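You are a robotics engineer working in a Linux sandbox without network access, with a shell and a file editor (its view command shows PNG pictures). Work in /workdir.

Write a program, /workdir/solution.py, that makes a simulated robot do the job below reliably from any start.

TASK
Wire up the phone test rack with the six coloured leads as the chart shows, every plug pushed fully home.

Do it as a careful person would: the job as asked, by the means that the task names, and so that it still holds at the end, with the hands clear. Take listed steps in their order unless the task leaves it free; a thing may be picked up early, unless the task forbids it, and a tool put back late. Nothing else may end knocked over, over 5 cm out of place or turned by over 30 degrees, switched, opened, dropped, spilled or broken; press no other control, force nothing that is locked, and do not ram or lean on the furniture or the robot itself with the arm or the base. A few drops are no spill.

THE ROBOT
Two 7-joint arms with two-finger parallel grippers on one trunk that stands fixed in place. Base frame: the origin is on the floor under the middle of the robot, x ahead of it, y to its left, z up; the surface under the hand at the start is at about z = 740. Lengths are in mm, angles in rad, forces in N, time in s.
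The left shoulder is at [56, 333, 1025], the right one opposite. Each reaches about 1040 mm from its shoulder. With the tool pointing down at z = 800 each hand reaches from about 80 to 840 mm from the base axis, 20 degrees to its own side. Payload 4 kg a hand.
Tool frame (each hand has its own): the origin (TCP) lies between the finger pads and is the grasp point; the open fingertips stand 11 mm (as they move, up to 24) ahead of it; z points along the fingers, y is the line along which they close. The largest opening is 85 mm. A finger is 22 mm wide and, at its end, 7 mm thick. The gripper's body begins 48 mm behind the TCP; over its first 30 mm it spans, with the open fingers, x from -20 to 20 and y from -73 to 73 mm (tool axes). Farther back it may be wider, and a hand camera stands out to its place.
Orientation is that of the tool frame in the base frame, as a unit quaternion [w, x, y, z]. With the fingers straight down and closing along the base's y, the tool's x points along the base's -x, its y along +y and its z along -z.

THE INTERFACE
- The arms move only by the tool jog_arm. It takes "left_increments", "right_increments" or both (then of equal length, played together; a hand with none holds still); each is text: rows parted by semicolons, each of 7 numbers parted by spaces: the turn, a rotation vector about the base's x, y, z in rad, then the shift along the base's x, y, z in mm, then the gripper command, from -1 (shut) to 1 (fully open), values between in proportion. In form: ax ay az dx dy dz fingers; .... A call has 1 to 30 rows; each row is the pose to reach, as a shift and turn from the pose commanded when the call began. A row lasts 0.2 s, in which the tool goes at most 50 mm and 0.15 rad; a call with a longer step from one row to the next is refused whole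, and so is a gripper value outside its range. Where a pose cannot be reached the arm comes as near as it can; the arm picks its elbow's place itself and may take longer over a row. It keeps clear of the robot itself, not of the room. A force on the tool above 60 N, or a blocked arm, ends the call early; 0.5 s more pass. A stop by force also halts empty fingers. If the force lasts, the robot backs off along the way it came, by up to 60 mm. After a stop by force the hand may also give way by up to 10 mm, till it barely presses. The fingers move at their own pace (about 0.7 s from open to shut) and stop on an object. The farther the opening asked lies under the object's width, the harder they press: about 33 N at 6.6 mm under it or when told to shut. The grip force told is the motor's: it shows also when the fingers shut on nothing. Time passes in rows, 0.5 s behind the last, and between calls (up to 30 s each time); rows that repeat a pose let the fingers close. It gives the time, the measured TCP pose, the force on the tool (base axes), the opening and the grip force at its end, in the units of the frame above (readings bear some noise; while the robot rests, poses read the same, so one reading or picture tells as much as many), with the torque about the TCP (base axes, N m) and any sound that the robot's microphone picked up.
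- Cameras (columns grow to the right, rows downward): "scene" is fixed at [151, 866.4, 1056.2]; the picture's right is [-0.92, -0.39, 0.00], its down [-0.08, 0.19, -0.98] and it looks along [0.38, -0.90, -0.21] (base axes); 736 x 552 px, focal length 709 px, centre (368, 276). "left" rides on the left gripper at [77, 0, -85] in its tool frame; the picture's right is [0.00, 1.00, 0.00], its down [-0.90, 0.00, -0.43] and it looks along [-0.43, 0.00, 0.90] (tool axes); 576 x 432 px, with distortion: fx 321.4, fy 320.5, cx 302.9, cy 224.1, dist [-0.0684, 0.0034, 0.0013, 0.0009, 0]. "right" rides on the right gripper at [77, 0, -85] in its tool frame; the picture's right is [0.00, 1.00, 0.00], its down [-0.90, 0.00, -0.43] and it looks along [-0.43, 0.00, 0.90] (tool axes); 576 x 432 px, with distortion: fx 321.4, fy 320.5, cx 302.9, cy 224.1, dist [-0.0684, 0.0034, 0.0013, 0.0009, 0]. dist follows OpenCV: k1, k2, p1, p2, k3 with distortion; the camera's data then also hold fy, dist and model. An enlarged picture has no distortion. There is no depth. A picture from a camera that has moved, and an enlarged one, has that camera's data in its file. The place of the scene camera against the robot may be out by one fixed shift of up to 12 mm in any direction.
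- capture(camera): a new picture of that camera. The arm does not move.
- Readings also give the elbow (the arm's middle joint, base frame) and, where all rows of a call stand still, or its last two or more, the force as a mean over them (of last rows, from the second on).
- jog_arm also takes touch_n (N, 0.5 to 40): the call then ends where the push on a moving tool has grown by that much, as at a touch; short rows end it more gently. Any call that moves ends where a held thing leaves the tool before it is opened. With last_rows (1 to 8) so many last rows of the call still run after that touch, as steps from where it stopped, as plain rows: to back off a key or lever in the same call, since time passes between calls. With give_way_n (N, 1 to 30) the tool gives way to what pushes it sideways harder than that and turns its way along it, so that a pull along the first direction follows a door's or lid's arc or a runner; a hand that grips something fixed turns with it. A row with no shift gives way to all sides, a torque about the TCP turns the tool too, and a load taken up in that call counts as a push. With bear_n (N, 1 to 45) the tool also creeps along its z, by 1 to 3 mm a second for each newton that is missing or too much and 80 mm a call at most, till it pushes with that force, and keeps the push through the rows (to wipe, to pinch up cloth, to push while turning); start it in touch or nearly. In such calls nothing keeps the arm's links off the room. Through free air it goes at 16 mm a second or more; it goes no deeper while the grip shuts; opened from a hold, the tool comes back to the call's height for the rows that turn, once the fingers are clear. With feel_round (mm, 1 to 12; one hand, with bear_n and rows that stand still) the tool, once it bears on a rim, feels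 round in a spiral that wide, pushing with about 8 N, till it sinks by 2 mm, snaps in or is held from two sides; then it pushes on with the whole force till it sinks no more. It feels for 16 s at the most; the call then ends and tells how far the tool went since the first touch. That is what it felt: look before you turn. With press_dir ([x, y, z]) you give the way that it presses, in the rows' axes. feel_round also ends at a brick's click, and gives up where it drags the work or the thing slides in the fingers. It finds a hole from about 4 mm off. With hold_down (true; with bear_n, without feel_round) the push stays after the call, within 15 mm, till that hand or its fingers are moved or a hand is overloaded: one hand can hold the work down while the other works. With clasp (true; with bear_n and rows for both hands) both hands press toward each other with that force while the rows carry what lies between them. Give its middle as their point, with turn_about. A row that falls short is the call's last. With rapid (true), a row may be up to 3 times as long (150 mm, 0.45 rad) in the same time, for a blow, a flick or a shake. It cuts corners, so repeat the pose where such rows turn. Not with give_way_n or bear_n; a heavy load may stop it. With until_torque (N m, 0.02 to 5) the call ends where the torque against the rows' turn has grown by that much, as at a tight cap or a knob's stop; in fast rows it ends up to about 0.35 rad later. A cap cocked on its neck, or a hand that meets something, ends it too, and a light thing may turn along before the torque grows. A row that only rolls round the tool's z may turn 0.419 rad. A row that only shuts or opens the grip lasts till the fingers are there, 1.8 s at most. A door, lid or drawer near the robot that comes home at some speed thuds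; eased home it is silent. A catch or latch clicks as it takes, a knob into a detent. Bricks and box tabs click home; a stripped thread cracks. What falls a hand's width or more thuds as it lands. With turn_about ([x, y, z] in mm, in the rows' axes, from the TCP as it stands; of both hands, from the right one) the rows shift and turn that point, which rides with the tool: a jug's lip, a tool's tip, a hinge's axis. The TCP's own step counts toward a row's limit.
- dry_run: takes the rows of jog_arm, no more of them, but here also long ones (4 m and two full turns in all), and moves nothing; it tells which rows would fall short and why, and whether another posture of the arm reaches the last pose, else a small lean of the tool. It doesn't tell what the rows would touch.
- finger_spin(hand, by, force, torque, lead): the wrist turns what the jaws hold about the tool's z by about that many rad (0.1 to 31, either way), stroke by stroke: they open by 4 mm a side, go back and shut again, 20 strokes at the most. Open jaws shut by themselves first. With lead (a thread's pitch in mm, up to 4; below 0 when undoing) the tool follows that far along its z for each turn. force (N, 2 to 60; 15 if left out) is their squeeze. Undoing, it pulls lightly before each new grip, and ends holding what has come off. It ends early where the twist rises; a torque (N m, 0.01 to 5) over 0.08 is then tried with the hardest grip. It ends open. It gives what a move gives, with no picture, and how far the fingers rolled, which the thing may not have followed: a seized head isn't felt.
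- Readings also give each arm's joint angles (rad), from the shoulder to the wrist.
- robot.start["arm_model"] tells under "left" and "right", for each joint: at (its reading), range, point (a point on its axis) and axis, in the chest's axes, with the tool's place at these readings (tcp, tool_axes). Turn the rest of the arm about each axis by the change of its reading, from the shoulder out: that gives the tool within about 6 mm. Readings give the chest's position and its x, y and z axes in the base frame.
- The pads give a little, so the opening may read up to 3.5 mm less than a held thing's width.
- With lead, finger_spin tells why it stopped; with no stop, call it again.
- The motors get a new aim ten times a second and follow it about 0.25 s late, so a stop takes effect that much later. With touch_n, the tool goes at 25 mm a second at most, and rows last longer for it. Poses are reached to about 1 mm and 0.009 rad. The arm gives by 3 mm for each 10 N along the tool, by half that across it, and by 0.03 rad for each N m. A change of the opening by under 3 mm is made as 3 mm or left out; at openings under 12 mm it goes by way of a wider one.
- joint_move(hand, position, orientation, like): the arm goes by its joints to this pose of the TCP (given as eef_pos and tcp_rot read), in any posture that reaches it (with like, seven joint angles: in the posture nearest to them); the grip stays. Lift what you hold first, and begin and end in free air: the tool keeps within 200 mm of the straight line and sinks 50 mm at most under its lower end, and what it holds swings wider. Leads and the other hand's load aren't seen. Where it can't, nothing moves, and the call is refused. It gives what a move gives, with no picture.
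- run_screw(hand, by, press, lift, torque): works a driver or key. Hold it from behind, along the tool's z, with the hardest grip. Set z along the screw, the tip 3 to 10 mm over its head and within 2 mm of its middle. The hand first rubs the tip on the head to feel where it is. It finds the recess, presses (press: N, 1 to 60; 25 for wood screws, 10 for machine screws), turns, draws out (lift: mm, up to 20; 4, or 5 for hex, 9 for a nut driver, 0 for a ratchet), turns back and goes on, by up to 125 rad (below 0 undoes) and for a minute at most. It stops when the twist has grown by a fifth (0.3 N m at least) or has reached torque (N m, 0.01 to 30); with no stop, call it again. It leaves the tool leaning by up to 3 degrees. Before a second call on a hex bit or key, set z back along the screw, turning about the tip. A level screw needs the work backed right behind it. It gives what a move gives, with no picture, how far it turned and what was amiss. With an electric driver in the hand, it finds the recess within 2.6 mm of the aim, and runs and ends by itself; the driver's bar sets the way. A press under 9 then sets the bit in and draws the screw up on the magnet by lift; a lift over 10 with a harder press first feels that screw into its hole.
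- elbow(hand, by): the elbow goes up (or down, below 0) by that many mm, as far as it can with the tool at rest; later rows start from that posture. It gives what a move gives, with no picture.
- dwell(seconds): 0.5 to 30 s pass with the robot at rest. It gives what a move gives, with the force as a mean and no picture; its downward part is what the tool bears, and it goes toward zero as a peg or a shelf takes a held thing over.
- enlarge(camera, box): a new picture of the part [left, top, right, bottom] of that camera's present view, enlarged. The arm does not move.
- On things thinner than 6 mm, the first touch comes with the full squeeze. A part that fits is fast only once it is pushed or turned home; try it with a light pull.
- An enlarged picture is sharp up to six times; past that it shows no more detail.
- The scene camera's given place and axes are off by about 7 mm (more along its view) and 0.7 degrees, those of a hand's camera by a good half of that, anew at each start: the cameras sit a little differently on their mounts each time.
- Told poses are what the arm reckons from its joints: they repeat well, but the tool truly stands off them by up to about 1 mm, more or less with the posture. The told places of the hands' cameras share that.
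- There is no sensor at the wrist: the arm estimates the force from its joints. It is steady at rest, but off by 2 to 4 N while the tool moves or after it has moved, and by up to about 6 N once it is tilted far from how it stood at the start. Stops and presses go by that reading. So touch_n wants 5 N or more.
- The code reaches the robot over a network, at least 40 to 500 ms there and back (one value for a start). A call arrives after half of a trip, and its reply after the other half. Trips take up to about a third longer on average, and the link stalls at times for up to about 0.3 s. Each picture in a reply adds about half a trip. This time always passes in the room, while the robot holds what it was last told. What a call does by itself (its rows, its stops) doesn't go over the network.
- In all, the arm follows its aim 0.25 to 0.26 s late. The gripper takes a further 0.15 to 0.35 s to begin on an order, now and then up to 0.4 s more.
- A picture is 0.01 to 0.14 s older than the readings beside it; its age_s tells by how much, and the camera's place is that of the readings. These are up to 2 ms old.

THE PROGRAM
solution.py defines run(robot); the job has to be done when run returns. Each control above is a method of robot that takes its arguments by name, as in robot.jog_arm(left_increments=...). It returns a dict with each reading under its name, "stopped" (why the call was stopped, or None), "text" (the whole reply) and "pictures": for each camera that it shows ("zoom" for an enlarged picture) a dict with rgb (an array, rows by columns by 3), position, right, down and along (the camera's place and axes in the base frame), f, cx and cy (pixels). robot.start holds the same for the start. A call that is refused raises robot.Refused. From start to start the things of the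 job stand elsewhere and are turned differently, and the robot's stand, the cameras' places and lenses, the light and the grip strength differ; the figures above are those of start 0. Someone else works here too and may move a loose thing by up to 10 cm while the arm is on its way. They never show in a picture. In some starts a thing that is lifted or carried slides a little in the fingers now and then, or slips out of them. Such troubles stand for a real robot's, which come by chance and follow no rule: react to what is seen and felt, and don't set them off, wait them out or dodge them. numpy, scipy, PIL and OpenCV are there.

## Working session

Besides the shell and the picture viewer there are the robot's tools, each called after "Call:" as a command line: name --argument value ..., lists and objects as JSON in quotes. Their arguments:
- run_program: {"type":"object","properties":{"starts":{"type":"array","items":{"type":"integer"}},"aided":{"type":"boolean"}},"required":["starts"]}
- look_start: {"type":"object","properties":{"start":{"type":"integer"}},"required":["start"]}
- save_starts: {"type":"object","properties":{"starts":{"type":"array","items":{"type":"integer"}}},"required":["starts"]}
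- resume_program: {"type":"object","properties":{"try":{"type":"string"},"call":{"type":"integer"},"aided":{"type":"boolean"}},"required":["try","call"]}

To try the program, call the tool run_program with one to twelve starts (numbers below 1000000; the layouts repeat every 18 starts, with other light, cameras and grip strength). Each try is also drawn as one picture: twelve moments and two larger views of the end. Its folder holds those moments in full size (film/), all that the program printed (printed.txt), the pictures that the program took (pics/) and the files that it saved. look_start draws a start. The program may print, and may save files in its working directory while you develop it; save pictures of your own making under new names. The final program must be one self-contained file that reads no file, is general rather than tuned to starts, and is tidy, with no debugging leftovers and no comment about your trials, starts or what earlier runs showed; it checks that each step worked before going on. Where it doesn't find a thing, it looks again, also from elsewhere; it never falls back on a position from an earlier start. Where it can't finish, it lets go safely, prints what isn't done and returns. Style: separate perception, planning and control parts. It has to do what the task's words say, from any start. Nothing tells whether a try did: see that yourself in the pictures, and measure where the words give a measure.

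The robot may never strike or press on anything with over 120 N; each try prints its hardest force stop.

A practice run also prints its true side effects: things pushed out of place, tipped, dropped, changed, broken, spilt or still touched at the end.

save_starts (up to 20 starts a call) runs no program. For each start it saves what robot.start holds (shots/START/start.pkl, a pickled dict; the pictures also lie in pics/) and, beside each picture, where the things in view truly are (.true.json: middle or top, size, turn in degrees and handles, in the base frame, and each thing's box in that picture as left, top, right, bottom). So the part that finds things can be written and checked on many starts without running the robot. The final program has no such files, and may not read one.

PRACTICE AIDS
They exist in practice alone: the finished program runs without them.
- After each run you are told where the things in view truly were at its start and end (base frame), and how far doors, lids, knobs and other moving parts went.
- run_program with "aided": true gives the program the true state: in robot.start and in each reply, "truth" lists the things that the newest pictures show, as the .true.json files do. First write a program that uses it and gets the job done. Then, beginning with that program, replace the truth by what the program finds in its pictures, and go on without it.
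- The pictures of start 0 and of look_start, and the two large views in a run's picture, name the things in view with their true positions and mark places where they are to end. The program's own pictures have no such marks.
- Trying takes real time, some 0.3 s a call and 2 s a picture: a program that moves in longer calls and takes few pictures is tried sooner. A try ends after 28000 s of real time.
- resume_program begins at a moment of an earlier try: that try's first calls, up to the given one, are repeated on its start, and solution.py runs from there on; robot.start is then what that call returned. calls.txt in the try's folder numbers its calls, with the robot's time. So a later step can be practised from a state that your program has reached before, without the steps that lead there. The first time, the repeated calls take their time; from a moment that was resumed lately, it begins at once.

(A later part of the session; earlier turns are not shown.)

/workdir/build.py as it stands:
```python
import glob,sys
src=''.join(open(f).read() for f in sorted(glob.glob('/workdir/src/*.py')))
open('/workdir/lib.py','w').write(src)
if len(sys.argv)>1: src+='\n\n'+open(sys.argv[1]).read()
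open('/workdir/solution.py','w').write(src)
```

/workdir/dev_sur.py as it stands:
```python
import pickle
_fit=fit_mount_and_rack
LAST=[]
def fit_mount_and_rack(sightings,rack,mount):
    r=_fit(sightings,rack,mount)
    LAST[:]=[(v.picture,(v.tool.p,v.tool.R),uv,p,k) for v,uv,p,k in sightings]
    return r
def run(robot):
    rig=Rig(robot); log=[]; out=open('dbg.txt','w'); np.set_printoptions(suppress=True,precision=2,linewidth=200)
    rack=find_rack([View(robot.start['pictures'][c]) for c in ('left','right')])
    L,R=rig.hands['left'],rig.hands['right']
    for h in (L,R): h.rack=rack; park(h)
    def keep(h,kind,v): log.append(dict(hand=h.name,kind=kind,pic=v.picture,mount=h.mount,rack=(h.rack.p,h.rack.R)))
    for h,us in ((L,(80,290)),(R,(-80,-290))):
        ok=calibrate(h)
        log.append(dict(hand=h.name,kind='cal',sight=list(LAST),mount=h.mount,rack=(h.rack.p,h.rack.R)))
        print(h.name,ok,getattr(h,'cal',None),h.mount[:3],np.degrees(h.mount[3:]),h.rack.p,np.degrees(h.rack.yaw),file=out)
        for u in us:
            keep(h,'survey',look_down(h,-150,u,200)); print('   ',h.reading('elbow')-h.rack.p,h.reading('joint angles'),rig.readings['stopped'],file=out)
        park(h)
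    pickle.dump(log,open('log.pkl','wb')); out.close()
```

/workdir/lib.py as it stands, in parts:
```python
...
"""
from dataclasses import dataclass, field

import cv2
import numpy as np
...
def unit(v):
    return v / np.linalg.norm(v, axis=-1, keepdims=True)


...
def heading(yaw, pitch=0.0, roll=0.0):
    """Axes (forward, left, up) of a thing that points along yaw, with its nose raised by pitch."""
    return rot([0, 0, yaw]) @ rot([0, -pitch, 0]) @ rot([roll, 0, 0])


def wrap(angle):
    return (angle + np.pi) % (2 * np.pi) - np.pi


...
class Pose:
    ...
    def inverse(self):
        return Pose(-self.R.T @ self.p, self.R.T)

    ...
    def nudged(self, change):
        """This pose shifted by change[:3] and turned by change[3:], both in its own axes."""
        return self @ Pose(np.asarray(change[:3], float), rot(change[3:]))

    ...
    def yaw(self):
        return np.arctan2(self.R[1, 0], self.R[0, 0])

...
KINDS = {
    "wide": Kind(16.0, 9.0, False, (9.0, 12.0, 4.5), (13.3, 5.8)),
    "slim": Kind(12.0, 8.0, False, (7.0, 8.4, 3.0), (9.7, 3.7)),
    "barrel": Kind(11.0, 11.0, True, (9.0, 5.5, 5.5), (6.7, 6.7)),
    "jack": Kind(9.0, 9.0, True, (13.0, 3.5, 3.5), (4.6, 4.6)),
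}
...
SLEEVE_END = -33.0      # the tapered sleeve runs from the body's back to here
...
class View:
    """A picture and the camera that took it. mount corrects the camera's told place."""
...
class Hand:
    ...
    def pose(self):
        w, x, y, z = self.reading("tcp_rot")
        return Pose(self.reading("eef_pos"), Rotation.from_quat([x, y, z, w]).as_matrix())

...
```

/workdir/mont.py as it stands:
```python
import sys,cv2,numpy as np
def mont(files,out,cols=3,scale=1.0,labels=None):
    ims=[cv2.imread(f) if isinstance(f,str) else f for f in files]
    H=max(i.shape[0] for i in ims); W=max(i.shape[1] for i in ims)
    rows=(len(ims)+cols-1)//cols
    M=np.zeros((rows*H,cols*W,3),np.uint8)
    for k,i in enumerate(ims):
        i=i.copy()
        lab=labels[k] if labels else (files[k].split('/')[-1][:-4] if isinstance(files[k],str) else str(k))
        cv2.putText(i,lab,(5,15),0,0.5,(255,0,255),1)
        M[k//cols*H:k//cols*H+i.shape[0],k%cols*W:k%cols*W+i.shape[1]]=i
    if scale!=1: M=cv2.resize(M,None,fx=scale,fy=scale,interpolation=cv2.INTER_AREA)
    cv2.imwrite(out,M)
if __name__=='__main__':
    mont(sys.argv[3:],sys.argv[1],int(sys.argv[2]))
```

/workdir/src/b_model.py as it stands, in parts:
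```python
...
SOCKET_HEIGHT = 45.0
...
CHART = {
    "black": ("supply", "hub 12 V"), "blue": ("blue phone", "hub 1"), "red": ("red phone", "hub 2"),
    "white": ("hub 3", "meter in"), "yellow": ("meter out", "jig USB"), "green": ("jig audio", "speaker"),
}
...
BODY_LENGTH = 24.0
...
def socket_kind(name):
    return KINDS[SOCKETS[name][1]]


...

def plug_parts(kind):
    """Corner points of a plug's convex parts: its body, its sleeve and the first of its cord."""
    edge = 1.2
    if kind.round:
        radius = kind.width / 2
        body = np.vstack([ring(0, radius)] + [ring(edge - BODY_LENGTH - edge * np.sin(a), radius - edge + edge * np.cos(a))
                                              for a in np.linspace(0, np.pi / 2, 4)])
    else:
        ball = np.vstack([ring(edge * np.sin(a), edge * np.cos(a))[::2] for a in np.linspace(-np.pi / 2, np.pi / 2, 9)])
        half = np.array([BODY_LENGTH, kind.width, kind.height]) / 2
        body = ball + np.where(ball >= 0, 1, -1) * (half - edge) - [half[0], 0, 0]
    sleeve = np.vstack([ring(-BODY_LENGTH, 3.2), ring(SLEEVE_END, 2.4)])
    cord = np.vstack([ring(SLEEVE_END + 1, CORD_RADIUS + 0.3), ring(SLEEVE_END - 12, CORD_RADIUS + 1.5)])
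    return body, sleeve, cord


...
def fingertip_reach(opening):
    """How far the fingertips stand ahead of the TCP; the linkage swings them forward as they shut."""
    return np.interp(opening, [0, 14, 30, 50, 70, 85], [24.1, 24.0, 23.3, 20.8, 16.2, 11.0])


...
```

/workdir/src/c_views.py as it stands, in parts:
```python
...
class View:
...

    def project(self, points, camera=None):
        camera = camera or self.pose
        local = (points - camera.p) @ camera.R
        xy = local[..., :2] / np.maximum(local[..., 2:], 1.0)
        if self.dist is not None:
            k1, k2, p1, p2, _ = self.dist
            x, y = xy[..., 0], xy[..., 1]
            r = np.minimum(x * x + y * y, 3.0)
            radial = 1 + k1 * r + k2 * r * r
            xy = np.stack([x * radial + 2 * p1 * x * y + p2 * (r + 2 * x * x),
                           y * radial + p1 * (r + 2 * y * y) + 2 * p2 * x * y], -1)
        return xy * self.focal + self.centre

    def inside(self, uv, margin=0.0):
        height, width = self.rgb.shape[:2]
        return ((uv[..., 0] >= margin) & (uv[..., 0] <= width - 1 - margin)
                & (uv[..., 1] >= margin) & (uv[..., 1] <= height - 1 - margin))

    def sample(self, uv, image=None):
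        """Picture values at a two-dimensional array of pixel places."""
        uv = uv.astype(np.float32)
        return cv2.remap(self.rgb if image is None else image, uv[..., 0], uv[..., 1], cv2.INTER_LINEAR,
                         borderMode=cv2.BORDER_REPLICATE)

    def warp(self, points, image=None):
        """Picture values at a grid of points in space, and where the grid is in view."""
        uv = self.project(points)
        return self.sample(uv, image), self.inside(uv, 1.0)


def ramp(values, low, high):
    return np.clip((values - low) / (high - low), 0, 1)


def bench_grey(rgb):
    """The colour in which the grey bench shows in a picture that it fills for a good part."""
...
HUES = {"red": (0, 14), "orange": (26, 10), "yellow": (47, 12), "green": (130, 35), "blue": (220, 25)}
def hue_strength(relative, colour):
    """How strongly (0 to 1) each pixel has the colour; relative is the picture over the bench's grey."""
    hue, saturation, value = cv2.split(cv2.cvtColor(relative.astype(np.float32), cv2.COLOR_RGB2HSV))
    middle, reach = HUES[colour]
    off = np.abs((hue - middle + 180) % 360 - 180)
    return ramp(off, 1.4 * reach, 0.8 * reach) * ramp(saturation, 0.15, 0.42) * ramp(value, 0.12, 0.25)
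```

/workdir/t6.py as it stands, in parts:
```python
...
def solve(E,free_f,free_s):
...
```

View /workdir/v/a.png

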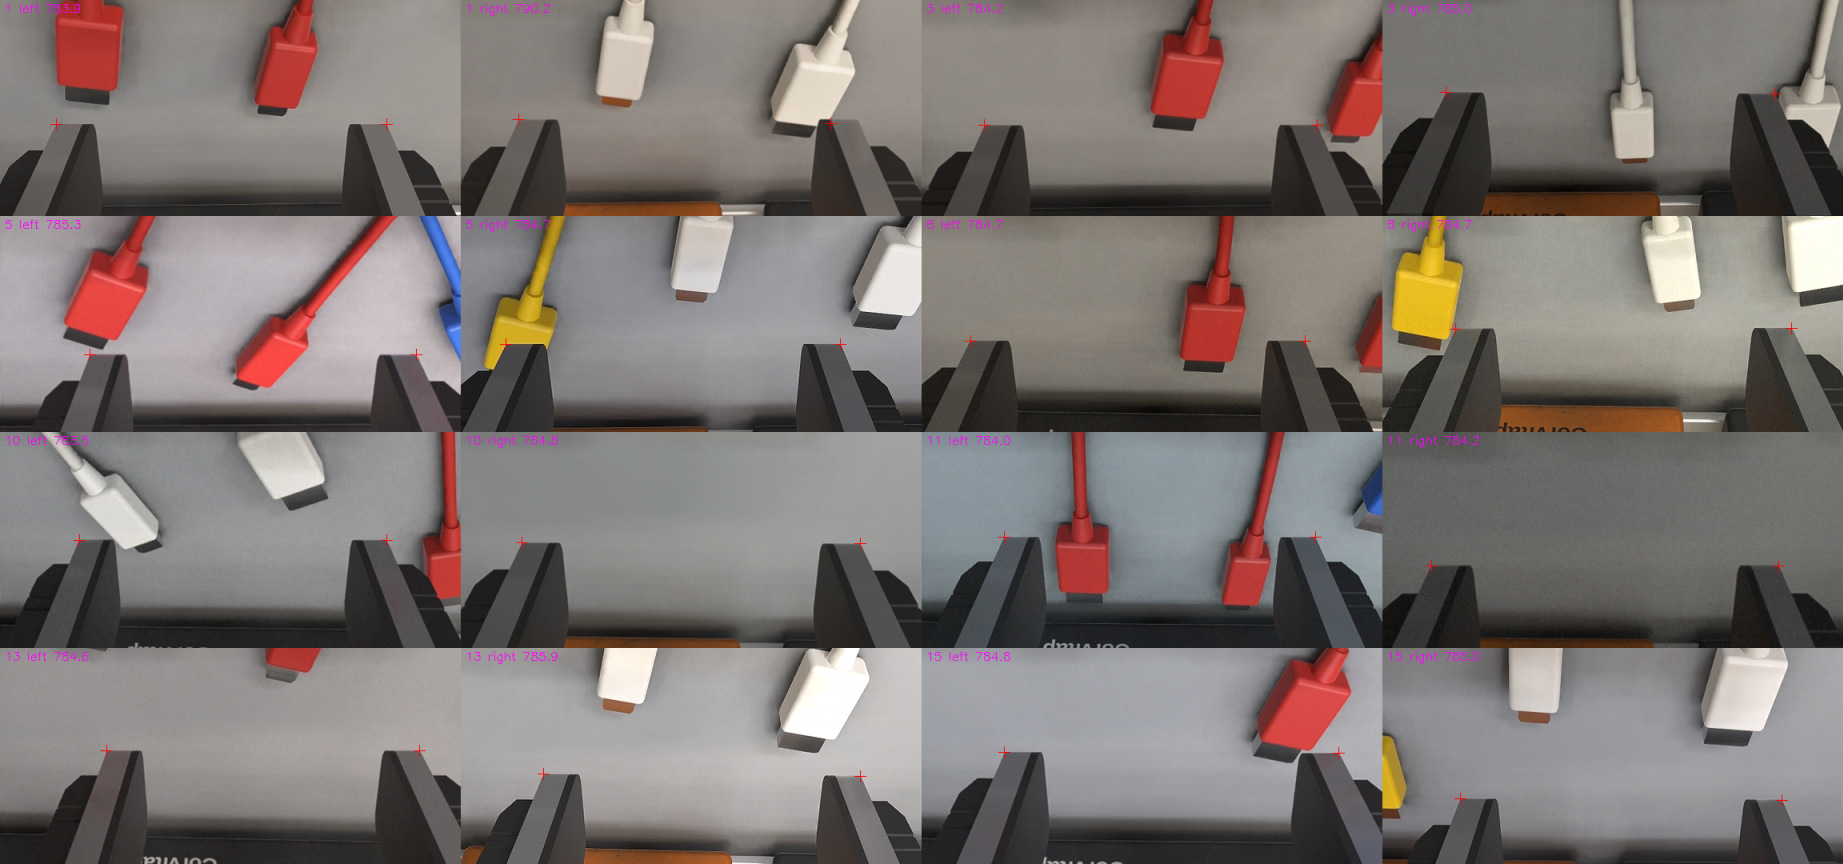

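```bash
cd /workdir && python - <<'E'
s=open('src/b_model.py').read()
s=s.replace('''    """Corner points of a plug's convex parts: its body, its sleeve and the first of its cord."""''','''    """Corner points of a plug's convex parts: its body, its sleeve, the first of its cord and its nose."""''')
s=s.replace('''    return body, sleeve, cord
''','''    nose = np.array([[x, y * kind.nose[1] / 2, z * kind.nose[2] / 2] for x in (0, kind.nose[0]) for y in (-1, 1) for z in (-1, 1)])
    return body, sleeve, cord, nose
''')
s=s.replace('''def plug_parts(kind):''','''@cache
def plug_parts(kind):''')
open('src/b_model.py','w').write(s)
s=open('src/a_geometry.py').read()
s=s.replace("from dataclasses import dataclass, field\n","from dataclasses import dataclass\nfrom functools import cache\n")
open('src/a_geometry.py','w').write(s)
E
cat > src/e_leads.py <<'E'


# ======================================================================================
# Perception: leads and plugs
# ======================================================================================

PLUG_MIDDLE = Pose(np.array([-BODY_LENGTH / 2, 0.0, 0.0]), np.eye(3))
CONTRASTS = {  # mixes of red, green and blue in which a lead stands out from all else
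    "black": (-0.33, -0.33, -0.33), "white": (0.2, 0.3, 0.5), "red": (1.0, -1.0, 0.0),
    "yellow": (0.0, 1.0, -1.0), "green": (-0.6, 1.0, -0.4), "blue": (-0.5, -0.5, 1.0),
}


@dataclass
class Plug:
    colour: str
    kind: Kind
    pose: Pose
    match: float = 0.0      # the share of its outline that the picture bore out


def outline(view, pose, kind, spacing):
    """Points (plug frame) on the outline of a plug's body and sleeve, and their outward normals in the picture."""
    hulls = []
    for part in plug_parts(kind):
        uv = view.project(pose(part))
        order = cv2.convexHull(uv.astype(np.float32), returnPoints=False).ravel()
        order = np.r_[order, order[0]]
        sides = np.diff(uv[order], axis=0)
        hulls.append((part[order], uv[order], unit(sides[:, ::-1] * [1, -1] + 1e-9)))
    points, normals = [], []
    for own in hulls[:2]:
        corners, uv, outward = own
        lengths = np.r_[0, np.cumsum(np.linalg.norm(np.diff(uv, axis=0), axis=1))]
        along = np.arange(spacing / 2, lengths[-1], spacing)
        samples = np.column_stack([np.interp(along, lengths, values) for values in corners.T])
        at = view.project(pose(samples))
        free = np.all([np.einsum("pci,ci->pc", at[:, None] - other[1][:-1], other[2]).max(axis=1) > 0.6 * spacing
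                       for other in hulls if other is not own], axis=0)
        points.append(samples[free])
        normals.append(outward[np.searchsorted(lengths, along) - 1][free])
    return np.vstack(points), np.vstack(normals)


def find_edges(view, image, uv, normals, reach):
    """Along each normal, how many pixels away the image falls most steeply, and how steeply."""
    steps = np.arange(-np.ceil(reach) - 1, np.ceil(reach) + 1.1, 0.5)
    profiles = view.sample(uv[:, None] + steps[:, None] * normals[:, None], image)
    fall, steps = (profiles[:, :-2] - profiles[:, 2:]), steps[1:-1]
    peaks = np.where((fall[:, 1:-1] >= fall[:, :-2]) & (fall[:, 1:-1] > fall[:, 2:]), fall[:, 1:-1], 0)
    best, rows = (peaks * np.exp(-(steps[1:-1] / reach) ** 2)).argmax(axis=1), np.arange(len(uv))
    before, at, after = (fall[rows, best + k] for k in range(3))
    fine = np.clip((before - after) / (2 * np.minimum(before - 2 * at + after, -1e-6)), -1, 1)
    return steps[best + 1] + 0.5 * fine, peaks[rows, best] * view.inside(uv, 2.0)


def fit_plug(view, plug, spread, reaches=(3.0, 2.0, 1.2, 0.8, 0.6)):
    """The plug laid on its outline in the picture. spread says how far it may be from where it is thought:
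    along, across and up, and in roll, pitch and yaw. reaches are the distances searched, round by round."""
    def placed(change):
        return (plug.pose @ PLUG_MIDDLE).nudged(change) @ PLUG_MIDDLE.inverse()

    image = cv2.GaussianBlur(view.balanced @ np.float32(CONTRASTS[plug.colour]), (0, 0), 1.0)
    pixels_per_mm = view.focal[0] / ((plug.pose.p - view.pose.p) @ view.pose.R[:, 2])
    stiffness, change = np.asarray(spread, float) ** -2.0, np.zeros(6)
    for reach in reaches:
        points, normals = outline(view, placed(change), plug.kind, 0.8 * pixels_per_mm)
        uv = view.project(placed(change)(points))
        offsets, falls = find_edges(view, image, uv, normals, max(reach * pixels_per_mm, 1.5))
        offsets, weights = offsets / pixels_per_mm, ramp(falls, 0.008, max(0.4 * np.percentile(falls, 75), 0.02))
        slopes = np.column_stack([((view.project(placed(change + nudge)(points)) - uv) * normals).sum(axis=1)
                                  for nudge in 1e-4 * np.eye(6)]) / (1e-4 * pixels_per_mm)
        step = np.zeros(6)
        for scale in np.array([1.0, 0.7, 0.5, 0.35, 0.35]) * reach:
            trust = weights / (1 + ((offsets - slopes @ step) / scale) ** 2) ** 2 / 0.4 ** 2
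            step = np.linalg.solve((slopes.T * trust) @ slopes + np.diag(stiffness),
                                   (slopes.T * trust) @ offsets - stiffness * change)
        change = change + step
    on_edge = np.abs(offsets - slopes @ step) < 0.2 + 0.4 / pixels_per_mm
    return Plug(plug.colour, plug.kind, placed(change), float(np.mean(weights * on_edge)))


def plug_stencil(kind, yaw, reach=24):
    """A filter (1 mm cells) that gives 1 for a plug of this heading with its middle at the centre."""
    cells = np.stack(np.meshgrid(*[np.arange(-reach, reach + 1.0)] * 2, indexing="ij"), -1)
    x, y = np.moveaxis(cells @ heading(yaw)[:2, :2], -1, 0)
    outside = np.maximum(np.abs(x) - BODY_LENGTH / 2, np.abs(y) - kind.width / 2)
    tail = (x < -BODY_LENGTH / 2) & (x > -BODY_LENGTH / 2 - 10)
    parts = [(outside < -0.5, 0.8), (tail & (np.abs(y) < 2), 0.2),
             ((outside > 2) & (outside < 5) & (np.abs(x) < BODY_LENGTH / 2), -0.5),
             ((outside > 2) & (outside < 5) & (x > BODY_LENGTH / 2), -0.3)]
    return sum(part * weight / part.sum() for part, weight in parts).astype(np.float32)


class Scan:
    """What a picture from above shows on the bench before the rack, as maps of 1 mm cells in the rack's frame."""

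    def __init__(self, view, rack):
        self.view, self.rack = view, rack
        middle = rack.inverse()(view.pose.p)
        self.corner = np.array([-380.0, np.round(middle[1]) - 230])
        cells = np.stack(np.meshgrid(np.arange(374.0), np.arange(461.0), indexing="ij"), -1) + self.corner
        points = rack(np.dstack([cells, np.full(cells.shape[:2], 4 - SOCKET_HEIGHT)]))
        picture, self.seen = view.warp(points)
        self.seen &= view.warp(points, view.gripper_mask())[0] == 0
        picture[~self.seen] = bench_grey(view.rgb)
        bench = cv2.medianBlur(np.uint8(picture), 61) + np.float32(1)
        relative = picture / bench
        self.layers = {colour: hue_strength(relative, colour) for colour in CHART if colour in HUES}
        headroom = np.minimum(250 / bench.max(axis=2) - 1, 0.2).clip(0.04)
        self.layers["white"] = ramp(relative.min(axis=2) - 1, 0.3 * headroom, headroom)
        self.layers["black"] = ramp(relative.max(axis=2), 0.7, 0.5) * ramp(np.ptp(relative, axis=2), 0.25, 0.15)

    def cover(self, points, colours):
        """How much (0 to 1) of a lead of these colours shows at each of the points (rack frame)."""
        layer = np.max([self.layers[colour] for colour in colours], axis=0).astype(np.float32)
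        row, column = (points[:, :2] - self.corner).astype(np.float32).T
        return cv2.remap(layer, column[None], row[None], cv2.INTER_LINEAR)[0]

    def plugs(self, colour):
        """The plugs of this colour that lie on the bench, posed in the rack's frame, the clearest first."""
        kinds = list(dict.fromkeys(socket_kind(name) for name in CHART[colour]))
        layer = self.layers[colour].astype(np.float32)
        thick = cv2.GaussianBlur(layer, (0, 0), 3.0)
        found = []
        for _ in range(5):
            row, column = np.unravel_index(thick.argmax(), thick.shape)
            if thick[row, column] < 0.6:
                break
            cv2.circle(thick, (int(column), int(row)), 14, 0, -1)
            patch = cv2.getRectSubPix(layer, (73, 73), (float(column), float(row)))
            tries = [self.try_plug(colour, kind, patch, self.corner + [row, column]) for kind in kinds]
            plug = max(tries, key=lambda plug: plug.match)
            if plug.match > 0.45:
                found.append(plug)
        found.sort(key=lambda plug: -plug.match)
        middles = [plug.pose(PLUG_MIDDLE.p) for plug in found]
        return [plug for k, plug in enumerate(found) if all(np.linalg.norm(middles[k] - other) > 8 for other in middles[:k])]

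    def try_plug(self, colour, kind, patch, place):
        yaws = np.radians(np.arange(-180, 180, 7.5))
        scores = np.array([cv2.matchTemplate(patch, plug_stencil(kind, yaw), cv2.TM_CCORR) for yaw in yaws])
        turn, row, column = np.unravel_index(scores.argmax(), scores.shape)
        middle = np.r_[place + [row - 12, column - 12], kind.height / 2 - SOCKET_HEIGHT]
        plug = Plug(colour, kind, Pose(middle, heading(yaws[turn])) @ PLUG_MIDDLE.inverse())
        if scores.max() > 0.45:
            plug.pose = self.rack @ plug.pose
            plug = fit_plug(self.view, plug, (3, 3, 0.5, 0.03, 0.03, 0.15))
            plug.pose = self.rack.inverse() @ plug.pose
        return plug
E
python - <<'E'
s=open('/workdir/src/c_views.py').read()
s=s.replace('''    def project(self, points, camera=None):''','''    @cached_property
    def balanced(self):
        """The picture over the bench's grey."""
        return self.rgb / bench_grey(self.rgb)

    def gripper_mask(self):
        """1 where the hand's own fingers may show in the picture."""
        mask = np.zeros(self.rgb.shape[:2], np.float32)
        for side in (-1, 1):
            corners = [[x, side * (self.opening / 2 + y), fingertip_reach(self.opening) + z] for x in (-13, 13)
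                       for y, z in ((-1.5, 1), (9, 1), (28, -25), (28, -50), (-1.5, -50))]
            cv2.fillConvexPoly(mask, cv2.convexHull(np.int32(self.project(self.tool(corners)))), 1.0)
        return mask

    def project(self, points, camera=None):''')
open('/workdir/src/c_views.py','w').write(s)
s=open('/workdir/src/a_geometry.py').read()
s=s.replace("from functools import cache\n","from functools import cache, cached_property\n")
open('/workdir/src/a_geometry.py','w').write(s)
s=open('/workdir/src/e_leads.py').read()
s=s.replace("def plug_stencil","@cache\ndef plug_stencil")
open('/workdir/src/e_leads.py','w').write(s)
E
python build.py dev_sur.py; python -c "
import json;d=json.load(open('shots/1/pics/000_left.true.json'));print(str(d)[:900])"; ls shots/1/pics
```

```text
{'time_s': 0.0, 'things': [{'name': 'black lead', 'centre': [363.0, 264.0, 742.0], 'corners': [[297.0, 287.0, 740.0], [423.0, 196.0, 745.0], [450.0, 240.0, 745.0], [316.0, 317.0, 741.0]], 'top_z': 745.0, 'box': [316, 26, 422, 157]}, {'name': 'black barrel plug', 'centre': [467.0, 230.0, 745.0], 'size': [11.0, 11.0, 42.0], 'yaw': -122.0, 'tilt': 90, 'foot_top_z': [739.0, 751.0], 'box': [332, 156, 352, 183]}, {'name': 'black barrel plug', 'centre': [440.0, 186.0, 745.0], 'size': [11.0, 11.0, 42.0], 'yaw': -122.0, 'tilt': 90, 'foot_top_z': [740.0, 751.0], 'box': [299, 135, 319, 163]}, {'name': 'blue lead', 'centre': [451.0, 137.0, 742.0], 'corners': [[383.0, 146.0, 742.0], [517.0, 75.0, 744.0], [540.0, 122.0, 744.0], [403.0, 184.0, 742.0]], 'top_z': 744.0, 'box': [229, 102, 309, 218]}, {'name': 'blue slim plug', 'centre': [556.0, 114.0, 744.0], 'size': [12.0, 8.0, 40.0], 'yaw': -117.0, 'til
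000_left.json
000_left.png
000_left.true.json
000_right.json
000_right.png
000_right.true.json
000_scene.json
000_scene.png
000_scene.true.json
```

```bash
cd /workdir && cat > t9.py <<'E'
import pickle,json,glob,time,sys
from lib import *
np.set_printoptions(suppress=True,precision=1,linewidth=200)
def truth(s):
    T={}
    for f in glob.glob(f'shots/{s%18}/pics/*.true.json'):
        for t in json.load(open(f))['things']:
            if 'plug' in t['name']: T[(t['name'],tuple(t['centre']))]=t
    return list(T.values())
NAMES={v:k for k,v in KINDS.items()}
errs=[];ms=[]
for d in sorted(glob.glob('runs/009_start*'))+sorted(glob.glob('runs/008_start*')):
    s=int(d.split('start')[1]); T=truth(s); hit=set(); greens=0
    for e in pickle.load(open(d+'/log.pkl','rb')):
        if e['kind']!='survey': continue
        if s==1 and e['hand']=='right' and '009' in d: continue
        v=View(e['pic'],e['mount']); r=Pose(*e['rack']); v.opening=85
        seat=Pose(np.array([77.,0,-85]),np.array([[0,1,0],[-.902,0,-.431],[-.431,0,.902]]).T); v.tool=v.told@seat.inverse()
        t0=time.time(); sc=Scan(v,r)
        for c in CHART:
            for p in sc.plugs(c):
                P=r@p.pose; mid=P([(p.kind.nose[0]+SLEEVE_END)/2,0,0])
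                if c=='green': greens+=1; ms.append((p.match,c)); continue
                k=min(range(len(T)),key=lambda k:np.linalg.norm(mid-T[k]['centre'])); t=T[k]
                err=mid-t['centre']; dy=np.degrees(wrap(P.yaw-np.radians(t['yaw']+90)))
                if np.linalg.norm(err)>4 or abs(dy)>6 or t['name']!=f'{c} {NAMES[p.kind]} plug': print('BAD',d,e['hand'],c,NAMES[p.kind],round(p.match,2),t['name'],err,round(dy),p.pose.p,v.project(mid))
                else: hit.add(k); errs.append([*err,dy]); ms.append((p.match,c))
        dt=time.time()-t0
    print(d,'missed',[(T[k]['name']) for k in range(len(T)) if k not in hit],'greens',greens,'%.1fs'%dt)
print(np.mean(errs,0),np.std(errs,0),np.abs(errs).max(0))
for c in CHART: print(c,np.round(np.percentile([m for m,k in ms if k==c],[0,10,50,100])*100))
E
python t9.py
```

```text
BAD runs/009_start1 left white wide 0.48 white wide plug [-7.4  2.5 -0.7] 3 [-51.5 -61.6 -40.6] [101.9 337.8]
runs/009_start1 missed ['white wide plug', 'yellow wide plug', 'yellow slim plug'] greens 0 0.8s
BAD runs/009_start10 left red slim 0.48 red wide plug [-9.2 -6.  -1.4] -3 [-31.3 110.5 -41. ] [ 50.7 362.2]
BAD runs/009_start10 right red slim 0.56 red wide plug [-5.7  0.3 -0.2] 2 [-29.3 117.9 -41. ] [540.8 360. ]
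BAD runs/009_start10 right white slim 0.59 white wide plug [ 2.4  0.7 -0.2] 0 [-69.   62.3 -41. ] [470.4 310.5]
runs/009_start10 missed [] greens 4 0.7s
BAD runs/009_start11 right red slim 0.74 red wide plug [-0.8  0.7 -0.7] -1 [-20.3  20.8 -40.9] [419.1 367.5]
runs/009_start11 missed [] greens 3 0.6s
BAD runs/009_start13 left black barrel 0.56 black barrel plug [-8.  -0.4  0.1] -179 [-153.2  231.5  -39.5] [500.3 232.8]
BAD runs/009_start13 left blue slim 0.61 blue slim plug [-4.3 -0.5 -0.4] 1 [-58.7 177.8 -41. ] [139.1 323.2]
BAD runs/009_start13 right red slim 0.66 red wide plug [-0.2 -0.4  0.9] -1 [-92.8   2.6 -41. ] [406.6 285.1]
runs/009_start13 missed [] greens 3 0.7s
BAD runs/009_start15 left white slim 0.48 black barrel plug [22.2 15.6 -1.2] 107 [-14.9 333.8 -41. ] [325.3 388.2]
BAD runs/009_start15 right yellow slim 0.55 yellow wide plug [-5.6  2.6  0. ] 2 [ -35.9 -142.7  -40.9] [481.5 356.2]
runs/009_start15 missed [] greens 5 0.8s
BAD runs/009_start16 left white wide 0.55 white wide plug [ 3.5 -2.1  0.9] -3 [-85.4 -24.3 -40.5] [153.7 296.9]
BAD runs/009_start16 right white slim 0.57 white wide plug [-0.2  0.2 -0.2] -1 [-86.1 -21.9 -41. ] [374.1 295.9]
runs/009_start16 missed ['white wide plug'] greens 5 0.7s
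BAD runs/009_start17 left black barrel 0.48 black barrel plug [-6.9 -4.6 -0.7] 178 [-117.7  264.6  -39.5] [543.  284.8]
runs/009_start17 missed [] greens 2 0.9s
BAD runs/009_start3 left black barrel 0.47 black barrel plug [ 5.5 -3.1 -0.3] 0 [-30.5 281.2 -39.5] [553.7 360.9]
runs/009_start3 missed [] greens 5 1.0s
BAD runs/009_start5 left white slim 0.59 white wide plug [ 2.5 -1.3  0.3] -1 [-55.9 -39.  -41. ] [133.  328.8]
BAD runs/009_start5 right white slim 0.62 white wide plug [ 1.4 -0.5 -0.3] -2 [-55.9 -39.7 -41. ] [345.8 325.4]
BAD runs/009_start5 right yellow slim 0.52 yellow wide plug [-7.3  6.3 -0.3] 2 [ -40.2 -138.8  -41. ] [491.6 347.6]
runs/009_start5 missed ['white wide plug'] greens 6 0.9s
BAD runs/009_start8 left red slim 0.52 red slim plug [-6.4  0.3 -0.3] 0 [-36.1 109.8 -41. ] [ 54.  353.1]
BAD runs/009_start8 right red slim 0.6 red slim plug [-5.5 -0.4 -0.2] 2 [-34.7 109.8 -41. ] [537.2 353. ]
runs/009_start8 missed [] greens 4 0.8s
BAD runs/008_start0 left black barrel 0.46 black barrel plug [-16.2  -3.3  -0.1] 174 [-66.6 253.8 -39.4] [537.7 325.4]
runs/008_start0 missed [] greens 3 1.5s
runs/008_start1 missed [] greens 3 1.5s
[ 0.6  0.  -0.2  0. ] [1.  0.7 0.7 0.8] [3.5 2.1 1.7 3.1]
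black [ 59.  72.  99. 100.]
blue [50. 62. 90. 99.]
red [ 46.  64.  92. 100.]
white [ 54.  62.  92. 100.]
yellow [47. 62. 90. 97.]
green [ 46.  48.  71. 100.]
```

```bash
cd /workdir && cat > viz.py <<'E'
import cv2,numpy as np
from lib import *
SEAT=Pose(np.array([77.,0,-85]),Rotation.from_matrix(np.array([[0,1,0],[-.902,0,-.431],[-.431,0,.902]]).T).as_matrix())
def mkview(e,opening=85):
    v=View(e['pic'],e['mount']); v.opening=e.get('w',opening); v.tool=v.told@SEAT.inverse(); return v
def crop(v,plugs,size=300,half_mm=32,centre=None):
    p=plugs[0]; c=v.project(p.pose([-12,0,0]) if centre is None else centre); ppm=v.focal[0]/((p.pose.p-v.pose.p)@v.pose.R[:,2]); k=size/(2*half_mm*ppm)
    M=np.array([[k,0,size/2-k*c[0]],[0,k,size/2-k*c[1]]])
    im=cv2.warpAffine(np.uint8(v.rgb[...,::-1]).copy(),M,(size,size),flags=cv2.INTER_CUBIC)
    for p,col in zip(plugs,[(255,0,255),(255,255,0),(0,255,255)]):
        pts,n=outline(v,p.pose,p.kind,0.8*ppm)
        for q in v.project(p.pose(pts))@M[:,:2].T+M[:,2]: cv2.circle(im,tuple(np.round(q*16).astype(int)),10,col,-1,cv2.LINE_AA,4)
    return im
E
cat > t10.py <<'E'
import pickle
from viz import *
from mont import mont
ims=[];labs=[]
for s,hand,cs in ((5,'right',['white','green']),(16,'right',['white','green']),(11,'right',['red']),(13,'right',['red','green']),(13,'left',['black'])):
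    for e in pickle.load(open(f'runs/009_start{s}/log.pkl','rb')):
        if e['kind']!='survey' or e['hand']!=hand: continue
        v=mkview(e); r=Pose(*e['rack']); sc=Scan(v,r)
        for c in cs:
            for p in sc.plugs(c):
                p.pose=r@p.pose; ims.append(crop(v,[p],240)); labs.append(f'{s} {p.kind.width} {p.match:.2f}')
mont(ims[:28],'v/a.png',7,1,labs)
E
python t10.py
```

```text
(no output)
```

View /workdir/v/a.png

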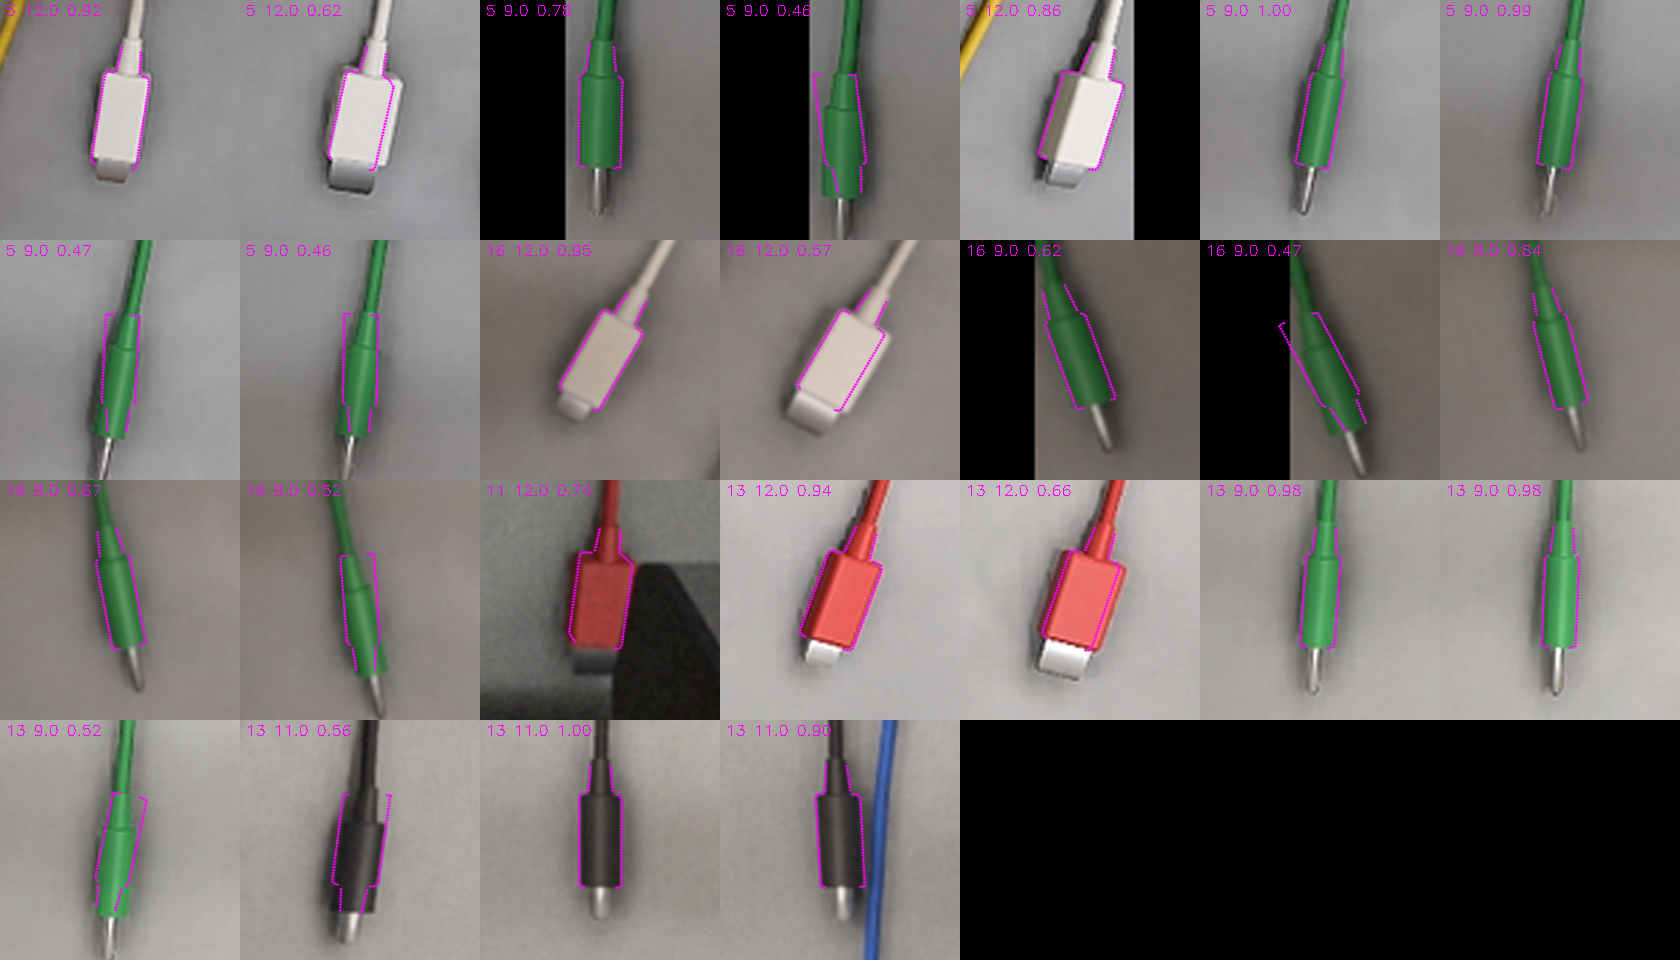

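```bash
cd /workdir && python - <<'E'
s=open('src/e_leads.py').read()
a=s.index("@cache\ndef plug_stencil"); b=s.index("class Scan")
s=s[:a]+'''@cache
def plug_stencil(kind, yaw, reach=30):
    """A filter (1 mm cells) that gives 1 for a plug of this heading with its middle at the centre."""
    cells = np.stack(np.meshgrid(*[np.arange(-reach, reach + 1.0)] * 2, indexing="ij"), -1)
    x, y = np.moveaxis(cells @ heading(yaw)[:2, :2], -1, 0)
    ahead, aside = np.abs(x) - BODY_LENGTH / 2, np.abs(y) - kind.width / 2
    behind = (x < 0) & (ahead > 3) & (ahead < 15)
    parts = [((ahead < -0.5) & (aside < -0.5), 0.65), (behind & (np.abs(y) < 2), 0.35),
             (behind & (np.abs(y) > 4) & (np.abs(y) < 8), -0.3), ((ahead < 0) & (aside > 2) & (aside < 5), -0.4),
             ((x > 0) & (ahead > 2) & (ahead < 15) & (aside < 0), -0.3)]
    return sum(part * weight / part.sum() for part, weight in parts).astype(np.float32)


'''+s[b:]
a=s.index("    def plugs(self")
s=s[:a]+'''    def plugs(self, colour):
        """The plugs of this colour that lie in full view on the bench (rack frame), the clearest first."""
        layer = self.layers[colour].astype(np.float32)
        thick = cv2.GaussianBlur(layer, (0, 0), 3.0)
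        candidates, found = [], []
        while thick.max() > 0.6 and len(candidates) < 40:
            row, column = np.unravel_index(thick.argmax(), thick.shape)
            cv2.circle(thick, (int(column), int(row)), 18, 0, -1)
            patch = cv2.getRectSubPix(layer, (85, 85), (float(column), float(row)))
            for kind in {socket_kind(name) for name in CHART[colour]}:
                candidates += [fit_plug(self.view, Plug(colour, kind, self.rack @ pose), LYING)
                               for pose in likely_poses(patch, self.corner + [row, column], kind)]
        for plug in sorted(candidates, key=lambda plug: -plug.match):
            plug.pose = self.rack.inverse() @ plug.pose
            if plug.match > 0.5 and all(np.linalg.norm(plug.middle - other.middle) > 15 for other in found):
                found.append(plug)
        return [plug for plug in found if self.shows(plug.pose([[x, y, 0] for x in (1, -36) for y in (-11, 11)]))]

    def shows(self, points):
        cells = np.int32(points[:, :2] - self.corner)
        return np.all((cells >= 0) & (cells < self.seen.shape)) and self.seen[tuple(cells.T)].all()
'''
s=s.replace("class Scan",'''def likely_poses(patch, place, kind):
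    """Rough poses of a plug that would explain the blob in the middle of a patch of a colour's map."""
    yaws = np.radians(np.arange(-180, 180, 7.5))
    scores = np.array([cv2.matchTemplate(patch, plug_stencil(kind, yaw), cv2.TM_CCORR) for yaw in yaws])
    least = max(0.45, scores.max() - 0.15)
    while scores.max() > least:
        turn, row, column = np.unravel_index(scores.argmax(), scores.shape)
        middle = np.r_[place + [row, column] - scores.shape[1] // 2, kind.height / 2 - SOCKET_HEIGHT]
        yield Pose(middle, heading(yaws[turn])) @ PLUG_MIDDLE.inverse()
        scores[np.abs(wrap(yaws - yaws[turn])) < 0.6] = 0


class Scan''')
s=s.replace('''bore out

''','''bore out

    @property
    def middle(self):
        return self.pose(PLUG_MIDDLE.p)

''',1)
s=s.replace('''CONTRASTS = {''','''LYING = (3.0, 3.0, 0.5, 0.03, 0.03, 0.15)      # how loosely a rough pose on the bench is known
CONTRASTS = {''')
open('src/e_leads.py','w').write(s)
E
python build.py dev_sur.py; python t9.py
```

```text
runs/009_start1 missed ['blue slim plug', 'white wide plug', 'yellow wide plug', 'yellow slim plug'] greens 0 0.7s
runs/009_start10 missed ['red slim plug'] greens 3 0.9s
BAD runs/009_start11 right white slim 0.6 white wide plug [-0.7  0.6 -0.8] -1 [-96.6 -42.8 -41. ] [347.9 272.6]
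runs/009_start11 missed ['white wide plug'] greens 2 1.0s
BAD runs/009_start13 right red slim 0.65 red wide plug [-0.3 -0.4  0.9] -1 [-92.9   2.7 -41. ] [406.7 285. ]
runs/009_start13 missed ['blue slim plug'] greens 2 0.9s
runs/009_start15 missed [] greens 4 1.4s
BAD runs/009_start16 left white wide 0.55 white wide plug [ 3.5 -2.1  0.9] -3 [-85.4 -24.3 -40.5] [153.7 296.9]
BAD runs/009_start16 right white slim 0.57 white wide plug [-0.1  0.1 -0.2] 0 [-86.1 -21.9 -41. ] [374.  295.9]
runs/009_start16 missed ['white wide plug'] greens 2 1.0s
BAD runs/009_start17 left white slim 0.62 white wide plug [ 0.1 -1.2 -0.2] -4 [-92.7 -43.9 -41. ] [116.1 283.5]
runs/009_start17 missed [] greens 2 1.4s
runs/009_start3 missed [] greens 3 1.7s
BAD runs/009_start5 left white slim 0.59 white wide plug [ 2.5 -1.3  0.3] -1 [-55.9 -39.  -41. ] [133.  328.8]
BAD runs/009_start5 right white slim 0.58 white wide plug [ 1.7 -0.5 -0.3] -2 [-55.6 -39.8 -41. ] [345.8 325.8]
runs/009_start5 missed ['white wide plug'] greens 2 1.1s
BAD runs/009_start8 right blue slim 0.73 blue wide plug [-1.   1.  -0.3] 4 [-143.5   66.8  -40.9] [491.7 207.1]
runs/009_start8 missed [] greens 2 1.1s
runs/008_start0 missed [] greens 3 1.5s
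runs/008_start1 missed [] greens 3 2.0s
[ 0.6 -0.  -0.2  0.1] [1.  0.7 0.7 0.9] [3.5 3.5 1.7 3.1]
black [ 51.  70. 100. 100.]
blue [ 58.  67.  90. 100.]
red [ 63.  77.  93. 100.]
white [ 54.  69.  93. 100.]
yellow [53. 63. 90. 98.]
green [ 66.  69.  84. 100.]
```

```bash
cd /workdir && cat > t10.py <<'E'
import pickle
from viz import *
import lib
from mont import mont
ims=[];labs=[]
for s,hand,c,at in ((13,'right','red',(-105,2)),(16,'right','white',(-97,-17)),(11,'right','white',(-106,-36)),(5,'right','white',(-68,-38))):
    e=[e for e in pickle.load(open(f'runs/009_start{s}/log.pkl','rb')) if e['kind']=='survey' and e['hand']==hand][0]
    v=mkview(e); r=Pose(*e['rack']); sc=Scan(v,r); k=KINDS['wide']
    row,col=np.array(at)-sc.corner
    patch=cv2.getRectSubPix(sc.layers[c].astype(np.float32),(85,85),(float(col),float(row)))
    ims.append(cv2.resize(np.uint8(np.dstack([patch]*3)*255),(240,240))); labs.append('')
    for pose in list(likely_poses(patch,np.array(at),k))[:1]:
        g=Plug(c,k,r@pose); ims.append(crop(v,[g],240)); labs.append('guess')
        for n in (1,2,3,4,5):
            p=fit_plug(v,g,LYING,(3.0, 2.0, 1.2, 0.8, 0.6)[:n]); ims.append(crop(v,[p],240)); labs.append(f'{p.match:.2f}')
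mont(ims[:28],'v/a.png',7,1,labs)
E
python t10.py
```

```text
(no output)
```

View /workdir/v/a.png

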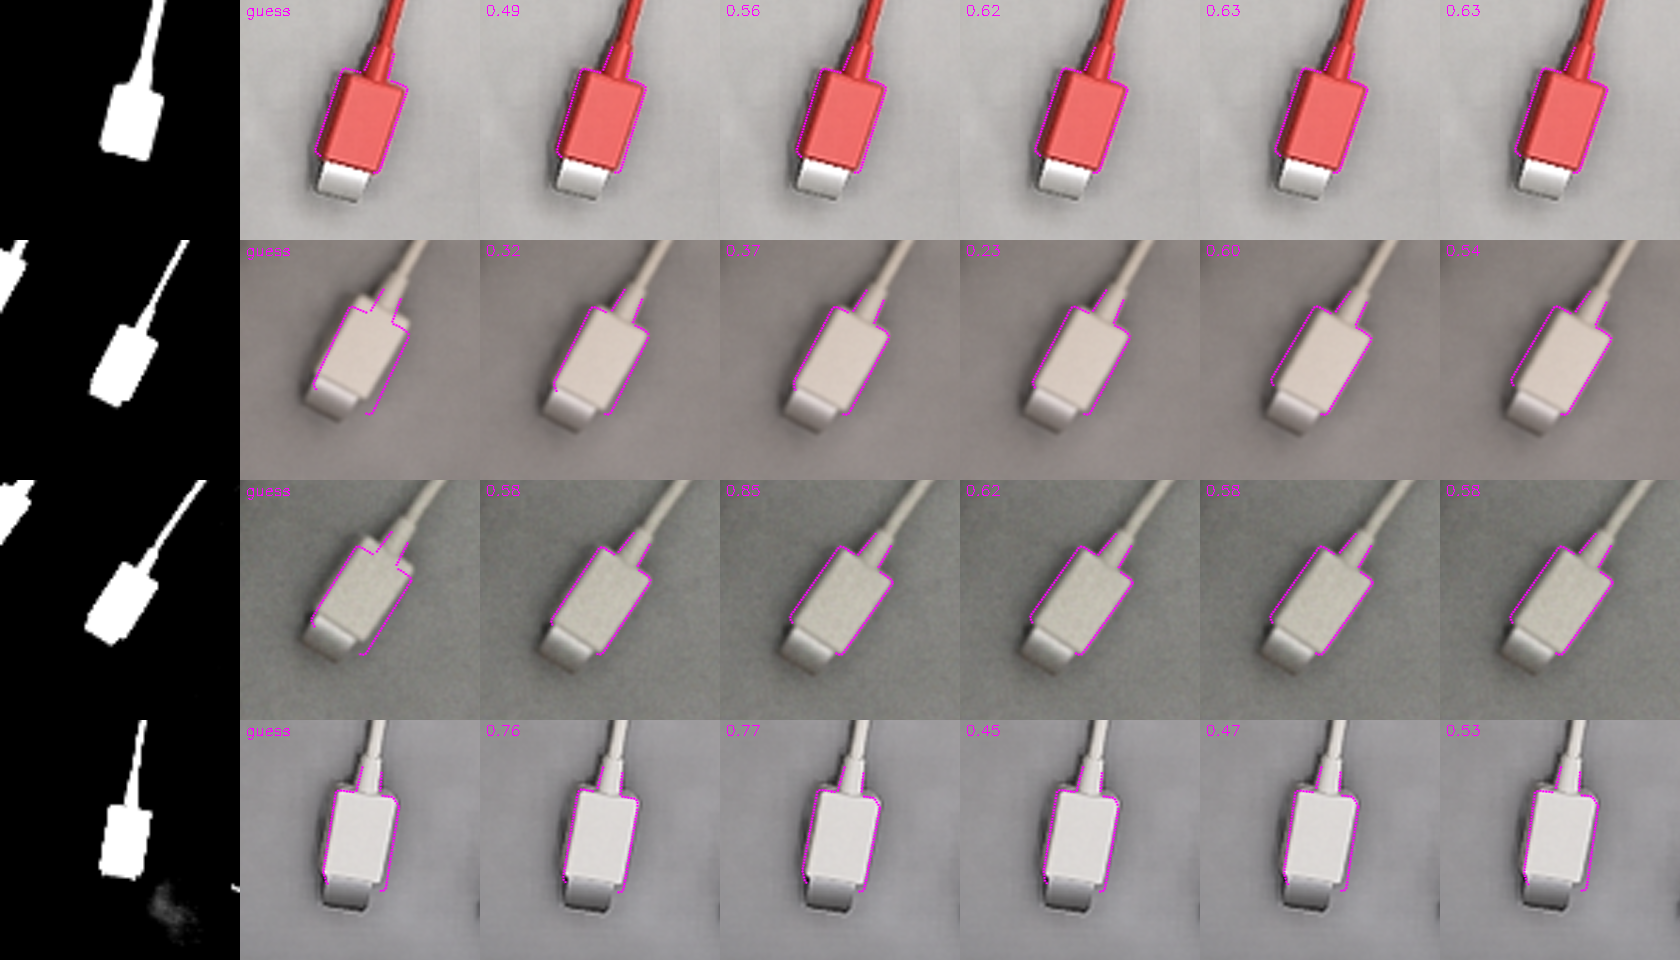

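```bash
cd /workdir && cat > t11.py <<'E'
import pickle,json,glob
from viz import *
from mont import mont
exec(open('t9.py').read().split('NAMES=')[0])
ims=[];labs=[];D=[]
for s in (1,3,5,8,10,11,13,15,16,17):
    for e in pickle.load(open(f'runs/009_start{s}/log.pkl','rb')):
        if e['kind']!='cal' or (s==1 and e['hand']=='right'): continue
        S=[x for x in e['sight'] if not x[4]][0]
        v=View(S[0],e['mount'])
        for t in truth(s):
            c,k,_=t['name'].split(); k=KINDS[k]
            R=heading(np.radians(t['yaw']+90)); p=np.array(t['centre'])-R[:,0]*(k.nose[0]+SLEEVE_END)/2; p[2]=740+k.height/2
            P=Pose(p,R)
            if v.inside(v.project(P([[0,8,0],[0,-8,0],[-30,0,0]])),3).all():
                f=fit_plug(v,Plug(c,k,P),(2,2,1,.05,.05,.05)); D.append((v,f))
                ims.append(crop(v,[f],380,20)); labs.append(f'{s} {f.match:.2f} z{f.pose.p[2]-740-k.height/2:.1f}')
print(len(ims)); pickle.dump(D,open('close.pkl','wb'))
mont(ims[:15],'v/a.png',5,1,labs)
E
python t11.py
```

```text
23
```

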